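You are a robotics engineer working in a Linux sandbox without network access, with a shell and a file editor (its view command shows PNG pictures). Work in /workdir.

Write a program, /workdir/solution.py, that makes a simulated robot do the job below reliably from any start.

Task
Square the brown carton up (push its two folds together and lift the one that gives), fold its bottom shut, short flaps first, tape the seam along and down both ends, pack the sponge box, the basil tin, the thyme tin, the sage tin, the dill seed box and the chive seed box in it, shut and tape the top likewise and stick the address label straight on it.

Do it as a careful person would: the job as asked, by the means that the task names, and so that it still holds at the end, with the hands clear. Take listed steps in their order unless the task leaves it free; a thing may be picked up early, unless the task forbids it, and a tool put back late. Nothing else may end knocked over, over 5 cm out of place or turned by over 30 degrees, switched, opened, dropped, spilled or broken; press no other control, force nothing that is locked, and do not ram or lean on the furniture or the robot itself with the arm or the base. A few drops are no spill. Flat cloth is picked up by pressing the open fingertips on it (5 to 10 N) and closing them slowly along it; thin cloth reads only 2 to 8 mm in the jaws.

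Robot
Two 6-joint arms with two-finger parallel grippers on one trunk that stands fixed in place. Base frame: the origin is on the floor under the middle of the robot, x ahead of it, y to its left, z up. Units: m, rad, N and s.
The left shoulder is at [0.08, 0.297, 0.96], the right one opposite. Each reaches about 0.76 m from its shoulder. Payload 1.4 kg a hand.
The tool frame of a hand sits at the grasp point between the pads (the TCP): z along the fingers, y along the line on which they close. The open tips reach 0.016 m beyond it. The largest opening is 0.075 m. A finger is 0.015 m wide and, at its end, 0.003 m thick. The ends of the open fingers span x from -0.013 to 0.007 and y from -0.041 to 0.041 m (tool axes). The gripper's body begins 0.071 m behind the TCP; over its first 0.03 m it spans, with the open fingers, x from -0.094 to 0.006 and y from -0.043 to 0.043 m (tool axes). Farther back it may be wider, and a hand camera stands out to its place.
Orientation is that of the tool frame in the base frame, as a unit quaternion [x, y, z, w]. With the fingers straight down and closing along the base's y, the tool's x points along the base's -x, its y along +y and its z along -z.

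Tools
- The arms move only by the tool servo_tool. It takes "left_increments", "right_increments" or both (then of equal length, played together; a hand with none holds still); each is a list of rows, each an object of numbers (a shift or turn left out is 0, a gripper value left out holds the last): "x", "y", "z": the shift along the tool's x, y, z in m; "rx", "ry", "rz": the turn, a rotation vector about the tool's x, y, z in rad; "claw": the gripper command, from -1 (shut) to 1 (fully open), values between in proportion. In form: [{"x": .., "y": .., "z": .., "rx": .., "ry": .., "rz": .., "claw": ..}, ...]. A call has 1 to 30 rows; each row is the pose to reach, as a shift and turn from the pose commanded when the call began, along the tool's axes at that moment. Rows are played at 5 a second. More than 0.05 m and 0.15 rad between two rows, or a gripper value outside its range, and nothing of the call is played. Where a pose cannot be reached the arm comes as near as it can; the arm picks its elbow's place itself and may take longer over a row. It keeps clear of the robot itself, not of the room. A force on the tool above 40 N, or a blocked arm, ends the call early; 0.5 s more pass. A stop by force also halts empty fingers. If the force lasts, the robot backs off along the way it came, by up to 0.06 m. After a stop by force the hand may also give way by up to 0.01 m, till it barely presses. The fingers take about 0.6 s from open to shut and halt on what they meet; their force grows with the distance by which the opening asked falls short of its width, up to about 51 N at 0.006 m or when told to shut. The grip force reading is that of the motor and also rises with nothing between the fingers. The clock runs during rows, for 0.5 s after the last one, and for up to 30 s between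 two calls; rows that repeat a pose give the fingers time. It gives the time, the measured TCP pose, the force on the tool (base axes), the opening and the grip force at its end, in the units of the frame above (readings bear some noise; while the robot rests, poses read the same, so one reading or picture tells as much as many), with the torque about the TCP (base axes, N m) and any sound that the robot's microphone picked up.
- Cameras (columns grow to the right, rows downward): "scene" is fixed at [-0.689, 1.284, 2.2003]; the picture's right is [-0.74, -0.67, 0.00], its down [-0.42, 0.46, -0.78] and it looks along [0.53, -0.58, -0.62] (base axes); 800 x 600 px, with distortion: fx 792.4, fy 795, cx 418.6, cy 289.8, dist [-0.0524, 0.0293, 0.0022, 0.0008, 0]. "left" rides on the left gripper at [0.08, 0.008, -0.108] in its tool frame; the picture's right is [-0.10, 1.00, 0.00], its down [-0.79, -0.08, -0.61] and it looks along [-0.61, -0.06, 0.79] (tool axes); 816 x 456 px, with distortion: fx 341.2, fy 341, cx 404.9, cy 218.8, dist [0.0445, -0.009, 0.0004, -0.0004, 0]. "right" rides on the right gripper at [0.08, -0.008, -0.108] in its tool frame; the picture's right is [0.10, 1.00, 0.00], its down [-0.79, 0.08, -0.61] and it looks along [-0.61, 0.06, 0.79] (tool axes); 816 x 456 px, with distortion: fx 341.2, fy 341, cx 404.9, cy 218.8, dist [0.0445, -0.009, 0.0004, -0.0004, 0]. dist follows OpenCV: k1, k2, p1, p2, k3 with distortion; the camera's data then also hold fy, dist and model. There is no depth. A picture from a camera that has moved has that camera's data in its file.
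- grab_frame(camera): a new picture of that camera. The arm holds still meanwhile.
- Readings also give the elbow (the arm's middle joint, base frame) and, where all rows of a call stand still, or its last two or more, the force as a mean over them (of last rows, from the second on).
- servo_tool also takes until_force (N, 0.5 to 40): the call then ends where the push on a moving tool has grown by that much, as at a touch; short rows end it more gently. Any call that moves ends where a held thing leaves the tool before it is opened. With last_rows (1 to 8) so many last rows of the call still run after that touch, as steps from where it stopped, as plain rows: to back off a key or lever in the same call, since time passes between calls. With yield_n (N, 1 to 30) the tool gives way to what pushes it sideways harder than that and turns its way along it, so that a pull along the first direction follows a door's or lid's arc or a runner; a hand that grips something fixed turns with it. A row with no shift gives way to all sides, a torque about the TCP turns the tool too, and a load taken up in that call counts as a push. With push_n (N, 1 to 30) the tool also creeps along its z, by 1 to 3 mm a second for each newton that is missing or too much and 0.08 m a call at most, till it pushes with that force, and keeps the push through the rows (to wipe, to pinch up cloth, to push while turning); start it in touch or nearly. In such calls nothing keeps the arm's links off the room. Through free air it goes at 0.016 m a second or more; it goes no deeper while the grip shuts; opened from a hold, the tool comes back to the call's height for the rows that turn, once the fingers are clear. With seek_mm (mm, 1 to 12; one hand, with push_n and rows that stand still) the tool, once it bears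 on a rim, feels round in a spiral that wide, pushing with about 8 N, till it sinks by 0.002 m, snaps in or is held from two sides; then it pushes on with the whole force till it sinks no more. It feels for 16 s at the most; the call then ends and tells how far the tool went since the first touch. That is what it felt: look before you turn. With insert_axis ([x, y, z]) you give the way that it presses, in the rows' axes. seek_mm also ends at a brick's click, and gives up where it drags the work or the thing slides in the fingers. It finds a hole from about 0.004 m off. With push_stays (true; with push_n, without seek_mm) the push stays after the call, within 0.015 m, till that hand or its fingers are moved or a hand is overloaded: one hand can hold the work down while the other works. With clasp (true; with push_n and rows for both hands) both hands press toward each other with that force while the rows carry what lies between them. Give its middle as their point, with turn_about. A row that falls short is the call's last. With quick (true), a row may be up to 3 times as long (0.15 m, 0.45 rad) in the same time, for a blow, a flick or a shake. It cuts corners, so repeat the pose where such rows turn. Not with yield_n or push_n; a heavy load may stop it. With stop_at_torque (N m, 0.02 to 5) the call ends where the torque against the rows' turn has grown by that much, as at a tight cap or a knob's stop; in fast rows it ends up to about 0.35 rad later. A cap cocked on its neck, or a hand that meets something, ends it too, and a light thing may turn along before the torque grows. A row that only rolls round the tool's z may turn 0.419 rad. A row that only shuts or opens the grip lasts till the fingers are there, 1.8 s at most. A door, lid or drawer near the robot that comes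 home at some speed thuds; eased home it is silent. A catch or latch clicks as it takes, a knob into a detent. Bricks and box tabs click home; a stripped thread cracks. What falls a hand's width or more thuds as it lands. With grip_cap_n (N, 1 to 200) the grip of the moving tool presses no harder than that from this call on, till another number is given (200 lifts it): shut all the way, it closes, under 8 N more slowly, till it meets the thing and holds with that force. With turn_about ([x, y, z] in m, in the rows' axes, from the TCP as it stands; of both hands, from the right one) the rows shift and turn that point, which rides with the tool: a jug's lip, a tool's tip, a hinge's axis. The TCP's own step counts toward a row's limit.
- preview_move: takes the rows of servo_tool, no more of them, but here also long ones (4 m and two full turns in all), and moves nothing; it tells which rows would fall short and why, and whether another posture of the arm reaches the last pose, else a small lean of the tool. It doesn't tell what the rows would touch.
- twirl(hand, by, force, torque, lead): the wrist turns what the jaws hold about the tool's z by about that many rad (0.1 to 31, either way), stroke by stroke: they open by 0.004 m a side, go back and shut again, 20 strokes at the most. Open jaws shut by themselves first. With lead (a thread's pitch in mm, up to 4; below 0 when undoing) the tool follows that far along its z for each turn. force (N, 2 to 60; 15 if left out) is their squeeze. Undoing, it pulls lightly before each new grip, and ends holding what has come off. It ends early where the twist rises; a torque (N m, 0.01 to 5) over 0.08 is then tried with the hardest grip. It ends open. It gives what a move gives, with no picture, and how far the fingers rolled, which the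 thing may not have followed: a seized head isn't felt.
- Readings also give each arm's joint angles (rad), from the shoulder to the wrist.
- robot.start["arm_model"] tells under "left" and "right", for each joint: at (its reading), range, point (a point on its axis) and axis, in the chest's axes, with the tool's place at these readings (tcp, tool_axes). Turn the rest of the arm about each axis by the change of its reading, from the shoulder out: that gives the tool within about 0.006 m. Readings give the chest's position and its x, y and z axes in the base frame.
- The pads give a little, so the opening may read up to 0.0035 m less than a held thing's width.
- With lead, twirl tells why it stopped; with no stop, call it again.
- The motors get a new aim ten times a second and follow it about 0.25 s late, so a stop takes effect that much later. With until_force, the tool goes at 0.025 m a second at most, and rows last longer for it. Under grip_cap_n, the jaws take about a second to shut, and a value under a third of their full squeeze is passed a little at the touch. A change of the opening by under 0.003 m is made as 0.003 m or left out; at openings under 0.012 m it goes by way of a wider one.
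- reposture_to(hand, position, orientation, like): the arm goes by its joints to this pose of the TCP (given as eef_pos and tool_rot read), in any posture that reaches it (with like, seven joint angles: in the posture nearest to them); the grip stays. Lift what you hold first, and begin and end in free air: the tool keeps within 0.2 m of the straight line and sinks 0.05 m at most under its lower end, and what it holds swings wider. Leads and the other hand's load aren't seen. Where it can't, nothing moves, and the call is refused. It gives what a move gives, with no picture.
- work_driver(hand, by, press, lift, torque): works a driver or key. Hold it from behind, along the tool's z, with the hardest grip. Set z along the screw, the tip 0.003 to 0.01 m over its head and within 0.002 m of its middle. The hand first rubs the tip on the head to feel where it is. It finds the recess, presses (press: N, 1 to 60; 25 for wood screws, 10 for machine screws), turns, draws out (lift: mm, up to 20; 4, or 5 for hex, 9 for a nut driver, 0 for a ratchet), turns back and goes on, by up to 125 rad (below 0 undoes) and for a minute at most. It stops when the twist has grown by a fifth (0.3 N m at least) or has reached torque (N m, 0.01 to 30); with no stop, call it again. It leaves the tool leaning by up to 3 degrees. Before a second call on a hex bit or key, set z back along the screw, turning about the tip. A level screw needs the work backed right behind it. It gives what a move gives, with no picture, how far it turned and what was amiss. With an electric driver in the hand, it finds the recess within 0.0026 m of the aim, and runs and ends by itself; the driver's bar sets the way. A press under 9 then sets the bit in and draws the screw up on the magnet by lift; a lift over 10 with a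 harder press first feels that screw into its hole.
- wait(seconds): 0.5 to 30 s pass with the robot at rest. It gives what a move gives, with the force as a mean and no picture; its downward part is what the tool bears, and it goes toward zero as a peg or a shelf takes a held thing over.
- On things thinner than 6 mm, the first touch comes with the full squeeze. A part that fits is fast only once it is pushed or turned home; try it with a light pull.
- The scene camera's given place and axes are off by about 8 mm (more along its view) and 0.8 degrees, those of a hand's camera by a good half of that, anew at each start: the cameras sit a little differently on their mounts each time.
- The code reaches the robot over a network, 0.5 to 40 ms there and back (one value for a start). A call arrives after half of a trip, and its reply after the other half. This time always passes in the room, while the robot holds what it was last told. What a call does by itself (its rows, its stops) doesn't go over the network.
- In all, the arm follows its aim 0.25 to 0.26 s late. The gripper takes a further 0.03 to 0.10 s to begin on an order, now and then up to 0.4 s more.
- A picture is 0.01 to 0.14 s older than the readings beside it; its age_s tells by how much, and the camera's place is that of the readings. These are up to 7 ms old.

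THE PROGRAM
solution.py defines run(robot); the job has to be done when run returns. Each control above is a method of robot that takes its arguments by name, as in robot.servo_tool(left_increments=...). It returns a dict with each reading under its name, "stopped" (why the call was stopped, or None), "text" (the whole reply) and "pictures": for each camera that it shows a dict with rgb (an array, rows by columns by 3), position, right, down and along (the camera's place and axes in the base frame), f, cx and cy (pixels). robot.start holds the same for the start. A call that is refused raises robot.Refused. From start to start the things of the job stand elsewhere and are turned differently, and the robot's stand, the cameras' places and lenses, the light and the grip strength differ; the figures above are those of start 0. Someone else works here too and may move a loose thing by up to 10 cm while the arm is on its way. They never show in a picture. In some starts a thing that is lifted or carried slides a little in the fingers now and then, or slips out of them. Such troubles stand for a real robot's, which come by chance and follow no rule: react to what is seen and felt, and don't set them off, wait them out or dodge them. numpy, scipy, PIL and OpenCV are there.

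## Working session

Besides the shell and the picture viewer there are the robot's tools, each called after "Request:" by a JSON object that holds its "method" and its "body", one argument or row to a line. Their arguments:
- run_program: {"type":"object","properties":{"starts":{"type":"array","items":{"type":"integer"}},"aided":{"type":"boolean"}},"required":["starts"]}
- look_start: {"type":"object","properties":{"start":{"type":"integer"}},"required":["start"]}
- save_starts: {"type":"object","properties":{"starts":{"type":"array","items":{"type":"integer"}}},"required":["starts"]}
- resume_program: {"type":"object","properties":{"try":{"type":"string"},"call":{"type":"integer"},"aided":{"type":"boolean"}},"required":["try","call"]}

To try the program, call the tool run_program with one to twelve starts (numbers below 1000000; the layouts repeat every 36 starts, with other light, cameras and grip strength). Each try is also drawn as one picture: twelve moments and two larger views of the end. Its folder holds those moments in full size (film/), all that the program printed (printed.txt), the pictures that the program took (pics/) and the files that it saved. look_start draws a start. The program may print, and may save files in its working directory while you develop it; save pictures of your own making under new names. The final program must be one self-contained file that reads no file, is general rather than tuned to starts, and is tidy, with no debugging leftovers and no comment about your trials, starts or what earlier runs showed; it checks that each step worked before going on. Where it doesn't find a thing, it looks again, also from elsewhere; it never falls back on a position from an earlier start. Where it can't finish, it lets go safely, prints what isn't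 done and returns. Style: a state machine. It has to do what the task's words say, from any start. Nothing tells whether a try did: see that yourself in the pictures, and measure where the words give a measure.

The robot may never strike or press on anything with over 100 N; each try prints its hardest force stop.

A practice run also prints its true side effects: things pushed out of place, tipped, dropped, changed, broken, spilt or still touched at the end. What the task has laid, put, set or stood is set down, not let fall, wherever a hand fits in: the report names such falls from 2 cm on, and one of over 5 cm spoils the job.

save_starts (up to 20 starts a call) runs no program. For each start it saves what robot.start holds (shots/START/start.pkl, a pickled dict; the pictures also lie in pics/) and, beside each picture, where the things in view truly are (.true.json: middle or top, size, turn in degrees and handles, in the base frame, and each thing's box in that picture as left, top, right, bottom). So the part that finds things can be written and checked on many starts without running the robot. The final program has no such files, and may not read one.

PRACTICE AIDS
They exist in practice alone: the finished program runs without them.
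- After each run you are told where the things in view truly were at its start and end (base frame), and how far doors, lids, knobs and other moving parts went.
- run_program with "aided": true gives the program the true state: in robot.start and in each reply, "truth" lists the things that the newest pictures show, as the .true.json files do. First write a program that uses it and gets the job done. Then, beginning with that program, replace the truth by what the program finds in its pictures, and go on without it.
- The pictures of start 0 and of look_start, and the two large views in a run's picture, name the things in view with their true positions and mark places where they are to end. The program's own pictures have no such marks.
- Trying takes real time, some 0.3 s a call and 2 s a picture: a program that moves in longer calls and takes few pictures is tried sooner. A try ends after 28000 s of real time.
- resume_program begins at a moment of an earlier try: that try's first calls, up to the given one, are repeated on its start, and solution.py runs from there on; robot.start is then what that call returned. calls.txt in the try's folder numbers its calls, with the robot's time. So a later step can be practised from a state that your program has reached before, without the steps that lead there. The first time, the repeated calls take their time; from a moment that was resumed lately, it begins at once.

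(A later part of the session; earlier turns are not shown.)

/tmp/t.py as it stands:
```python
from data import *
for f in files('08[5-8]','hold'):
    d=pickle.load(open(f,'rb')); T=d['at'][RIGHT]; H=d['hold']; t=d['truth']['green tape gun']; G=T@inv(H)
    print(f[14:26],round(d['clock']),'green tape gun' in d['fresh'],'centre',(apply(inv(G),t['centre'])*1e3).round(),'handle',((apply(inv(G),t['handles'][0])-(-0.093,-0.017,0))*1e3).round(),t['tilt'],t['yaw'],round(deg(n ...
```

```bash
cd /workdir; cat src/d_sight.py; for t in t4 t6 t7 t8 t9; do echo "--- $t"; cat /tmp/$t.py 2>/dev/null || ls /tmp/$t*; done
```

```text
# ------------------------------------------------------------------ pictures and calibration

ERROR_SIZES = np.r_[rad([0.25, 0.4, 0.6, 2.5, 1.5, 1.5]), [0.003] * 3, [0.003, 0.003, 0.004], rad([0.6] * 3)]
WOBBLE = np.r_[[0.0006] * 3, rad([0.12] * 3)]


BINS = 12  # directions of edges that are told apart


def edge_filter(angle):
    y, x = np.mgrid[-7:8, -7:8]
    across, along = x * np.cos(angle) + y * np.sin(angle), y * np.cos(angle) - x * np.sin(angle)
    kernel = across * np.exp(-0.5 * (across ** 2 + (along / 2.6) ** 2))
    return (kernel / (kernel * across).sum()).astype('float32')


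def sharp_edges(rgb):
    """For each direction, the pixels on a sharp edge; the wood's grain and shadows are too soft to count."""
    tones = np.log(rgb.astype('float32') + 15) @ np.float32([[0.3, 1, 0.5], [0.5, -1, 0.5], [0.2, 0, -1]])
    tones -= cv2.GaussianBlur(tones, (0, 0), 3)
    angles = np.arange(BINS) * np.pi / BINS
    slopes = np.array([np.sqrt(cv2.transform(cv2.filter2D(tones, -1, edge_filter(a)) ** 2, np.ones((1, 3)))) for a in angles])
    found = []
    for angle, slope, facing in zip(angles, slopes, slopes > 0.85 * slopes.max(0)):
        grain = cv2.blur(slope, (31, 31))
        for _ in range(3):
            grain = cv2.blur(np.minimum(slope, 2.2 * grain), (31, 31))
        sharpness = slope / (grain + 0.0003)
        beside = [cv2.warpAffine(slope, np.float32([[1, 0, side * np.cos(angle)], [0, 1, side * np.sin(angle)]]), slope.shape[::-1])
                  for side in (-1, 1)]
        lobes = cv2.dilate(slope, (np.abs(edge_filter(angle)) > 0.001).astype('uint8'))
        ridge = facing & (sharpness > 2.2) & (slope >= np.maximum(*beside)) & (slope > 0.4 * lobes)
        labels = cv2.connectedComponents(ridge.astype('uint8'))[1]
        weights = np.bincount(labels[ridge], np.minimum(sharpness[ridge], 6) - 2, labels.max() + 1)
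        found.append((weights > 14)[labels])
    return found


class View:
    """A hand camera's picture and the pose that it was taken from."""

    def __init__(self, picture, hand, q, errors, opening, other_arm):
        self.rgb, self.hand, self.q, self.opening, self.other_arm = picture['rgb'], hand, q, opening, other_arm
        self.lens = np.array([[picture['f'], 0, picture['cx']], [0, picture['fy'], picture['cy']], [0, 0, 1]])
        self.dist = np.array(picture['dist'], float)
        self.place(errors)
        self.maps = {}

    def place(self, errors):
        self.pose = actual(self.hand, self.q, errors) @ camera_mount(self.hand, errors)
        return self.pose

    def slopes(self, pixels):
        return cv2.undistortPoints(np.array(pixels, float).reshape(-1, 1, 2), self.lens, self.dist).reshape(-1, 2)

    def rays(self, pixels):
        slopes = self.slopes(pixels)
        return np.c_[slopes, np.ones(len(slopes))] @ self.pose[:3, :3].T

    def at_height(self, pixels, height):
        rays, eye = self.rays(pixels), self.pose[:3, 3]
        return eye + rays * ((height - eye[2]) / rays[:, 2:])

    def project(self, points):
        """Pixels of points; far outside the picture for those that the lens does not cover."""
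        x, y, depth = np.moveaxis((np.asarray(points, float) - self.pose[:3, 3]) @ self.pose[:3, :3], -1, 0)
        x, y = (a / np.maximum(depth, 1e-4) for a in (x, y))
        k1, k2, p1, p2, k3 = self.dist
        r = x * x + y * y
        gain = 1 + r * (k1 + r * (k2 + r * k3))
        bent = np.stack([x * gain + 2 * p1 * x * y + p2 * (r + 2 * x * x), y * gain + 2 * p2 * x * y + p1 * (r + 2 * y * y)], -1)
        covered = r < 1.3 * norm(self.lens[:2, 2] / self.lens[0, 0]) ** 2
        return np.where(covered[..., None], bent * self.lens.diagonal()[:2] + self.lens[:2, 2], -1e4)

    def free(self):
        """The pixels that the robot does not hide."""
        mask, tool = np.ones(self.rgb.shape[:2], 'uint8'), self.pose @ inv(camera_mount(self.hand))
        rim = np.r_[np.eye(3), -np.eye(3), corners((0.58,) * 3)]
        for part in [carried(tool, part) for part in hand_parts(round(self.opening, 3))[:3]] + self.other_arm:
            local = apply(inv(self.pose), (part[:, None, :3] + (part[:, None, 3:] + 0.002) * rim).reshape(-1, 3))
            local = local[local[:, 2] > 0.01]
            if len(local):
                pixels = local[:, :2] / local[:, 2:] * self.lens.diagonal()[:2] * 1.01 + self.lens[:2, 2]
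                cv2.fillConvexPoly(mask, cv2.convexHull(pixels.astype('int32')), 0)
        return cv2.erode(mask, np.ones((7, 7)), borderValue=0) > 0

    def edge_distance(self):
        """For each direction, how far a pixel is from an edge, in quarter pixels."""
        maps = [cv2.distanceTransform((~(edges & self.free)).astype('uint8'), cv2.DIST_L2, 3) for edges in sharp_edges(self.rgb)]
        return np.minimum(4 * np.array(maps), 255).astype('uint8')

    def likeness(self, tint):
        """How like a tint, which is the logarithms of red and blue over green, each pixel is."""
        if tint not in self.maps:
            tones = np.log(cv2.blur(self.rgb, (3, 3)).astype('float32') + 12)
            misses = ((tones[..., ::2] - tones[..., 1:2] - np.float32(tint)) ** 2).sum(-1)
            self.maps[tint] = (100 * np.exp(-0.5 * misses / (0.07 + 0.12 * norm(vec(*tint) - (0.1, -0.1))) ** 2) * self.free).astype('int8')
        return self.maps[tint]

    def evidence(self, width):
        """For each direction, how much nearer than by chance a pixel is to an edge, in hundredths."""
        if width not in self.maps:
            nearness = (100 * np.exp(-0.5 * (np.arange(256) / 4 / width) ** 2)).astype('float32')
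            self.maps[width] = np.array([(near - cv2.blur(near, (51, 51))) * self.free for near in nearness[self.edge_distance]], 'int8')
        return self.maps[width]


def find_tracks(views):
    """Marks seen in three or more views, each as rows of view number and the two slopes of its ray."""
    sift = cv2.SIFT_create(nfeatures=2500, contrastThreshold=0.012)
    greys = [cv2.cvtColor(view.rgb, cv2.COLOR_RGB2GRAY) for view in views]
    spots, marks = [], []
    for grey, view in zip(greys, views):
        same = np.array([g for g, other in zip(greys, views) if other.hand == view.hand])
        gripper = (np.percentile(same, 80, axis=0) < 0.55 * np.median(same) + 15).astype('uint8')
        gripper[420:] = 1
        free = cv2.resize(1 - cv2.dilate(gripper, np.ones((11, 11))), None, fx=2, fy=2)
        even = np.clip(grey * (120 / np.median(grey)), 0, 255).astype('uint8')
        keys, words = sift.detectAndCompute(cv2.resize(even, None, fx=2, fy=2, interpolation=cv2.INTER_CUBIC), free)
        spots.append(view.slopes(np.array([key.pt for key in keys]) / 2 - 0.375))
        marks.append(np.sqrt(words / words.sum(1, keepdims=True)))
    parent = {}

    def root(a):
        while parent.setdefault(a, a) != a:
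            a = parent[a]
        return a

    for i, j in itertools.combinations(range(len(views)), 2):
        likeness = marks[i] @ marks[j].T
        rows, best = np.arange(len(likeness)), likeness.argmax(1)
        mutual, top = likeness.argmax(0)[best] == rows, likeness[rows, best]
        likeness[rows, best] = 0
        good = np.flatnonzero(mutual & (1 - top < 0.6 * (1 - likeness.max(1))))
        if len(good) >= 15:
            fits = cv2.findEssentialMat(spots[i][good], spots[j][best[good]], np.eye(3), cv2.RANSAC, 0.999, 0.0024)[1]
            for a in good[fits.ravel() > 0] if fits is not None and fits.sum() >= 12 else ():
                parent[root((i, a))] = root((j, best[a]))
    groups = {}
    for a in list(parent):
        groups.setdefault(root(a), []).append(a)
    return [np.array([(i, *spots[i][k]) for i, k in group]) for group in groups.values()
            if len({i for i, _ in group}) == len(group) >= 3]


def meeting_point(eyes, rays):
    """Where rays come nearest to each other, and how well that is defined."""
    rays = rays / norm(rays, axis=1, keepdims=True)
    across = np.eye(3) - rays[:, :, None] * rays[:, None, :]
    total = across.sum(0)
    return np.linalg.solve(total + 1e-9 * np.eye(3), np.einsum('nij,nj->i', across, eyes)), np.linalg.eigvalsh(total)[0]


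def adjust(views, tracks):
    """Bundle adjustment: both arms' errors, the marks' places and how many marks each view shows."""
    count, arms = len(views), [HANDS.index(view.hand) for view in views]
    errors, wobble = np.zeros((2, 15)), np.zeros((count, 6))

    def cameras():
        return np.array([view.place(errors[arm]) @ nudge(w) for view, arm, w in zip(views, arms, wobble)])

    C, points, seen = cameras(), [], []
    for track in tracks:
        i = track[:, 0].astype(int)
        rays = np.einsum('nij,nj->ni', C[i, :3, :3], np.c_[track[:, 1:], np.ones(len(i))])
        point, spread = meeting_point(C[i, :3, 3], rays)
        if spread > 0.02 and 0.2 < point[0] < 1.2 and 0.6 < point[2] < 1.3 and (((point - C[i, :3, 3]) * rays).sum(1) > 0.1).all():
            seen.append(np.c_[track, np.full(len(i), len(points))])
            points.append(point)
    if len(points) < 50:
        raise Trouble('too few marks to calibrate on')
    seen, points = np.concatenate(seen), np.array(points)
    i, slopes, j = seen[:, 0].astype(int), seen[:, 1:3], seen[:, 3].astype(int)
    sizes, pixel = np.r_[ERROR_SIZES, ERROR_SIZES, np.tile(WOBBLE, count)], 0.5 / views[0].lens[0, 0]
    for step in range(22):
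        C = cameras()
        local = np.einsum('nji,nj->ni', C[i, :3, :3], points[j] - C[i, :3, 3])
        depth = np.maximum(local[:, 2:], 0.05)
        miss = (local[:, :2] / depth - slopes) / pixel
        weight = 1 / (1 + (norm(miss, axis=1) / max(1.2, 60 * 0.7 ** step)) ** 2)
        lens = np.concatenate([np.eye(2) / depth[:, None], (-local[:, :2] / depth ** 2)[:, :, None]], axis=2) / pixel
        by_camera = np.concatenate([-lens, np.cross(lens, local[:, None])], axis=2)
        by_point = lens @ C[i, :3, :3].transpose(0, 2, 1)
        Wc, Wp = (J.transpose(0, 2, 1) * weight[:, None, None] for J in (by_camera, by_point))
        Hp, gp = np.tile(10 * np.eye(3), (len(points), 1, 1)), np.zeros((len(points), 3))
        Hc, gc, joint = np.zeros((count, 6, 6)), np.zeros((count, 6)), np.zeros((len(points), count, 6, 3))
        np.add.at(Hp, j, Wp @ by_point)
        np.add.at(gp, j, (Wp @ miss[:, :, None])[..., 0])
        np.add.at(Hc, i, Wc @ by_camera)
        np.add.at(gc, i, (Wc @ miss[:, :, None])[..., 0])
        joint[j, i] = Wc @ by_point
        joint, Hp = joint.reshape(len(points), count * 6, 3), np.linalg.inv(Hp)
        H = block_diag(*Hc) - np.tensordot(joint @ Hp, joint, ([0, 2], [0, 2]))
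        g = gc.ravel() - np.einsum('pij,pj->i', joint @ Hp, gp)
        M = np.c_[np.zeros((count * 6, 30)), np.eye(count * 6)]
        for k, (view, arm) in enumerate(zip(views, arms)):
            moved = [view.place(errors[arm] + change) for change in np.eye(15) * 1e-5]
            moved = inv(view.place(errors[arm])) @ moved
            M[k * 6:k * 6 + 6, arm * 15:arm * 15 + 15] = np.c_[moved[:, :3, 3], rotvec(moved[:, :3, :3])].T / 1e-5
        change = -np.linalg.solve(M.T @ H @ M + np.diag(sizes ** -2), M.T @ g + np.r_[errors.ravel(), wobble.ravel()] / sizes ** 2)
        errors += change[:30].reshape(2, 15)
        wobble += change[30:].reshape(count, 6)
        points -= np.einsum('pij,pj->pi', Hp, gp + np.einsum('pji,j->pi', joint, M @ change))
    for view, camera in zip(views, cameras()):
        view.pose = camera
    return errors, points[np.bincount(j, weight > 0.5) >= 3], np.bincount(i, weight > 0.5, count)


--- t4
from data import *
fs=[f for r in ('091','086') for f in files(r,'confirm')]; rng=np.random.default_rng(int(sys.argv[1])); out=[]
def check(views,c):
    sizes=np.r_[0.004,0.004,0.02,0.002,0.02,[0.03]*4]
    here=carton_fit(c,views).polished(sizes)
    there=best(x.polished(sizes) for x in carton_fit(c,views).swept(0.11,0.35,4,width=7))
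    return here,there
for f in fs[int(sys.argv[1])::2]:
    d=load(f); c=cart(d['carton']); t0=time.process_time()
    h,t=check(d['views'],c); dt=time.process_time()-t0
    a=rng.uniform(0,6.28); c2=replace(c,place=c.place@standing_at(*(rng.uniform(0.03,0.08)*vec(np.cos(a),np.sin(a))),rng.normal(0,0.1),0))
    h2,t2=check(d['views'],c2); dist=lambda x,c: norm(x.values[:2]-c.place[:2,3])
    out.append((d['name'],c.lie.name,len(d['views']),h.share,h.merit,h.extent,dist(h,c),t.share,t.merit,dist(t,c),h2.share,h2.merit,t2.share,t2.merit,dist(t2,c),dist(t2,c2),dt))
    pickle.dump(out,open(f'/tmp/cf{sys.argv[1]}.pkl','wb'))
--- t6
from data import *
fs=[f for r in ('091','088','086') for f in files(r,'hold')]; ims=[]
def held_fit(views,G): return Fit(lambda v:[(s,G@pose((v[0],v[3],v[1]),Ry(v[2]))@T) for s,T in GUN_PARTS],np.zeros(4),views)
for f in fs:
    d=load(f); G=d['at'][RIGHT]@inv(d['hold']); t=d['truth']['green tape gun']; t0=time.process_time()
    def res(x):
        H=G@pose((x[0],0,x[1]),Ry(x[2])); return np.r_[H[:3,3]-t['centre'],apply(H,(-0.093,-0.017,0))-t['handles'][0],0.06*(np.arccos(H[2,2])-rad(t['tilt']))]
    r=least_squares(res,np.zeros(3)); fit=held_fit(d['views'],G)
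    c=sorted((fit.at([x,z,a,0]) for x,z,a in grid(np.arange(-0.016,0.009,0.006),np.arange(-0.016,0.009,0.006),(-0.12,0,0.12))),key=lambda f:-f.support(width=4))[:5]
    x=best(k.polished((0.005,0.005,0.05,0.001)) for k in c)
    rol=lambda v: apply(pose((v[0],0,v[1]),Ry(v[2])),ROLLER)-ROLLER
    print(d['name'],'truth',(r.x*(1e3,1e3,57.3)).round(1),'res',round(norm(r.fun)*1e3,1),'fit',(x.values*(1e3,1e3,57.3,1e3)).round(1),'roller',(rol(r.x)[::2]*1e3).round(),(rol(x.values)[::2]*1e3).round(),'share %.2f ext %.0f t %.1f'%(x.share,x.extent,time.process_time()-t0))
    if len(ims)<4 and f in fs[::5]: ims+=[overlay(x,k,crop=False) for k in (0,1)]
show(ims,2,1)
--- t7
from data import *
fs=[f for r in ('091','086') for f in files(r,'gun')]; rng=np.random.default_rng(0); E=[]
def gun_in(views,G,reach):
    model=rigid([(s,pose(Z*0.038)@T) for s,T in GUN_PARTS]); yaw=yaw_of(G)
    starts=[(*G[:2,3],yaw)]+spotted(views,GUN_SPOTS,G[:2,3],reach,yaw+rad(np.arange(-60,61,10)),2)
    return best(f.polished((0.005,0.005,0.05,0.002)) for s in starts for f in Fit(model,(*s,0),views).swept(0.025,0.2,3))
for f in fs:
    d=load(f); t=d['truth']['green tape gun']; T=standing_at(*t['centre'][:2],rad(t['yaw']),GUN_HEIGHT); t0=time.process_time()
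    a=rng.uniform(0,6.28); G=T@standing_at(*(0.07*vec(np.cos(a),np.sin(a))),rng.normal(0,0.2),0)
    x=gun_in(d['views'],G,0.13); e=inv(T)@standing_at(*x.values[:3],GUN_HEIGHT); e=np.r_[e[:2,3]*1e3,deg(yaw_of(e)),x.values[3]*1e3,x.share,x.extent,time.process_time()-t0,(apply(e,(-0.055,-0.017,0))[1]+0.017)*1e3]; E.append(e)
    if np.hypot(*e[:2])>6 or abs(e[2])>3 or x.share<0.42: print(d['name'],e.round(2),t['tilt'],t['centre'][2])
print(len(E)); print(np.percentile(E,(0,10,50,90,100),axis=0).round(2))
ims=[]
for f in [f for r in ('091','088','086') for f in files(r,'label')][:2]: ims+=[bright(v.rgb) for v in load(f)['views']]
for f in [f for r in ('091','088','086') for f in files(r,'hanging')][:3]:
    d=load(f); ims+=[bright(v.rgb) for v in d['views']]; print(d['name'],d['truth']['address label'])
show(ims,2,0.8)
--- t8
from data import *
def contrast(fit,view,points,normal):
    """points: n x 3 x 3 (left, middle, right)"""
    eye=view.pose[:3,3]; P=points.reshape(-1,3); rays=P-eye; px=view.project(P)
    ok=lookup(view.free[None],0,px)&(first_hits(fit.model(fit.values),eye,rays)[0]>0.97)&(-rays@normal/norm(rays,axis=1)>0.3)
    t=np.log(lookup(cv2.blur(view.rgb,(3,3))[None].transpose(0,1,2,3),0,px) if 0 else cv2.blur(view.rgb,(3,3))[np.clip(px[:,1].round().astype(int),0,455),np.clip(px[:,0].round().astype(int),0,815)]+5.0)
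    w=(t[:,0]-t[:,2]).reshape(-1,3); ok=ok.reshape(-1,3); side=np.where(ok[:,::2],w[:,::2],np.nan)
    return np.where(ok[:,1],w[:,1]-np.fmin(*side.T),np.nan)
for f in [f for r in ('091','088','086') for f in files(r,'carton')]:
    d=load(f); c=cart(d['carton'])
    if not c.shut or c.lie is Lie.ON_SIDE: continue
    x=carton_in(d['views'],[c],0.02); c=carton_of(x); B=raised(c.crease,x.values[3]); out=''
    if x.share<0.34: continue
    for P,n in ((grid([0],np.linspace(-0.1,0.1,9),[0.002]),Z),(grid([0],[-END],[-0.012,-0.022,-0.032,-0.042]),-Y),(grid([0],[END],[-0.012,-0.022,-0.032,-0.042]),Y)):
        pts=apply(B,P[:,None]+np.outer((-0.05,0.007,0.05),X)); v=np.array([contrast(x,v,pts,B[:3,:3]@n) for v in d['views']])
        out+=' | '+' '.join('  .' if np.isnan(a) else '%3d'%(a*10) for a in np.fmax(*v))
    print(d['name'].ljust(10),'%3d'%deg(yaw_of(B)),out)
--- t9
from data import *
SHEET=block(0.057,0.038,PRINT)
for f in [f for r in ('091','088','086') for f in files(r,'label')]:
    d=load(f); t=d['truth']['address label']; L=standing_at(*t['centre'][:2],rad(t['yaw']+90),0.824)
    m=rigid([(SHEET,pose(Z*0.084))]); x=best(k.polished((0.005,0.005,0.05,0.002)) for k in Fit(m,(L[0,3]+0.01,L[1,3]-0.01,yaw_of(L)+0.05,0),d['views']).swept(0.04,0.2,3))
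    e=inv(L)@placed(x.values); print(d['name'],'feeder',(e[:2,3]*1e3).round(1),deg(yaw_of(e)).round(1),round(x.values[3]*1e3,1),'share %.2f'%x.share,t['centre'][2])
for f in [f for r in ('091','088','086') for f in files(r,'hanging')]:
    d=load(f); t=d['truth']['address label']; E=raised(d['B']@LABEL_PLACE,0.035)@pose(X*0.057)
    def m(v): return [(SHEET,E@pose((v[0],v[1],v[3]),Ry(v[4])@Rz(v[2]))@pose(-X*0.057))]
    fit=Fit(m,(0,0,0,0,rad(52)),d['views'][:1]); c=sorted((fit.at([x,y,a,z,rad(52)]) for x,y,a,z in grid((-0.012,0,0.012),np.linspace(-0.016,0.016,5),(-0.15,0,0.15),(-0.01,0,0.01))),key=lambda f:-f.support(width=4))[:5]
    x=best(k.polished((0.005,0.005,0.05,0.005,0.05),(12,7,4,3,2)) for k in c); T=x.model(x.values)[0][1]
    print(d['name'],'hang',(x.values*(1e3,1e3,57.3,1e3,57.3)).round(1),'share %.2f ext %d'%(x.share,x.extent),'centre err',((T[:3,3]-t['centre'])*1e3).round(),'true yaw',round(t['yaw']-deg(yaw_of(d['B'])),1),t['tilt'],'true centre',(apply(inv(E),t['centre'])*1e3).round())
for r in ('091_start19','088_start16','088_start3','086_start2','086_start5','086_start7','085','084'):
  for f in files(r,'carton')[-2:]:
    d=load(f); c=cart(d['carton']); x=carton_in(d['views'],[c],0.02); B=carton_of(x).crease; L=B@LABEL_PLACE
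    m=rigid([(SHEET,pose(Z*(L[2,3]-TABLE)))]); y=best(k.polished((0.005,0.005,0.05,0.002)) for k in Fit(m,(*L[:2,3],yaw_of(L),x.values[3]),d['views']).swept(0.04,0.4,3))
    e=inv(L)@placed(y.values); t=d['truth']['address label']; print(d['name'],'on carton',(e[:2,3]*1e3).round(1),deg(yaw_of(e)).round(1),'share %.2f ext %d'%(y.share,y.extent),'carton %.2f'%x.share,t['centre'][2],t['yaw']-round(deg(yaw_of(c.place))))
```

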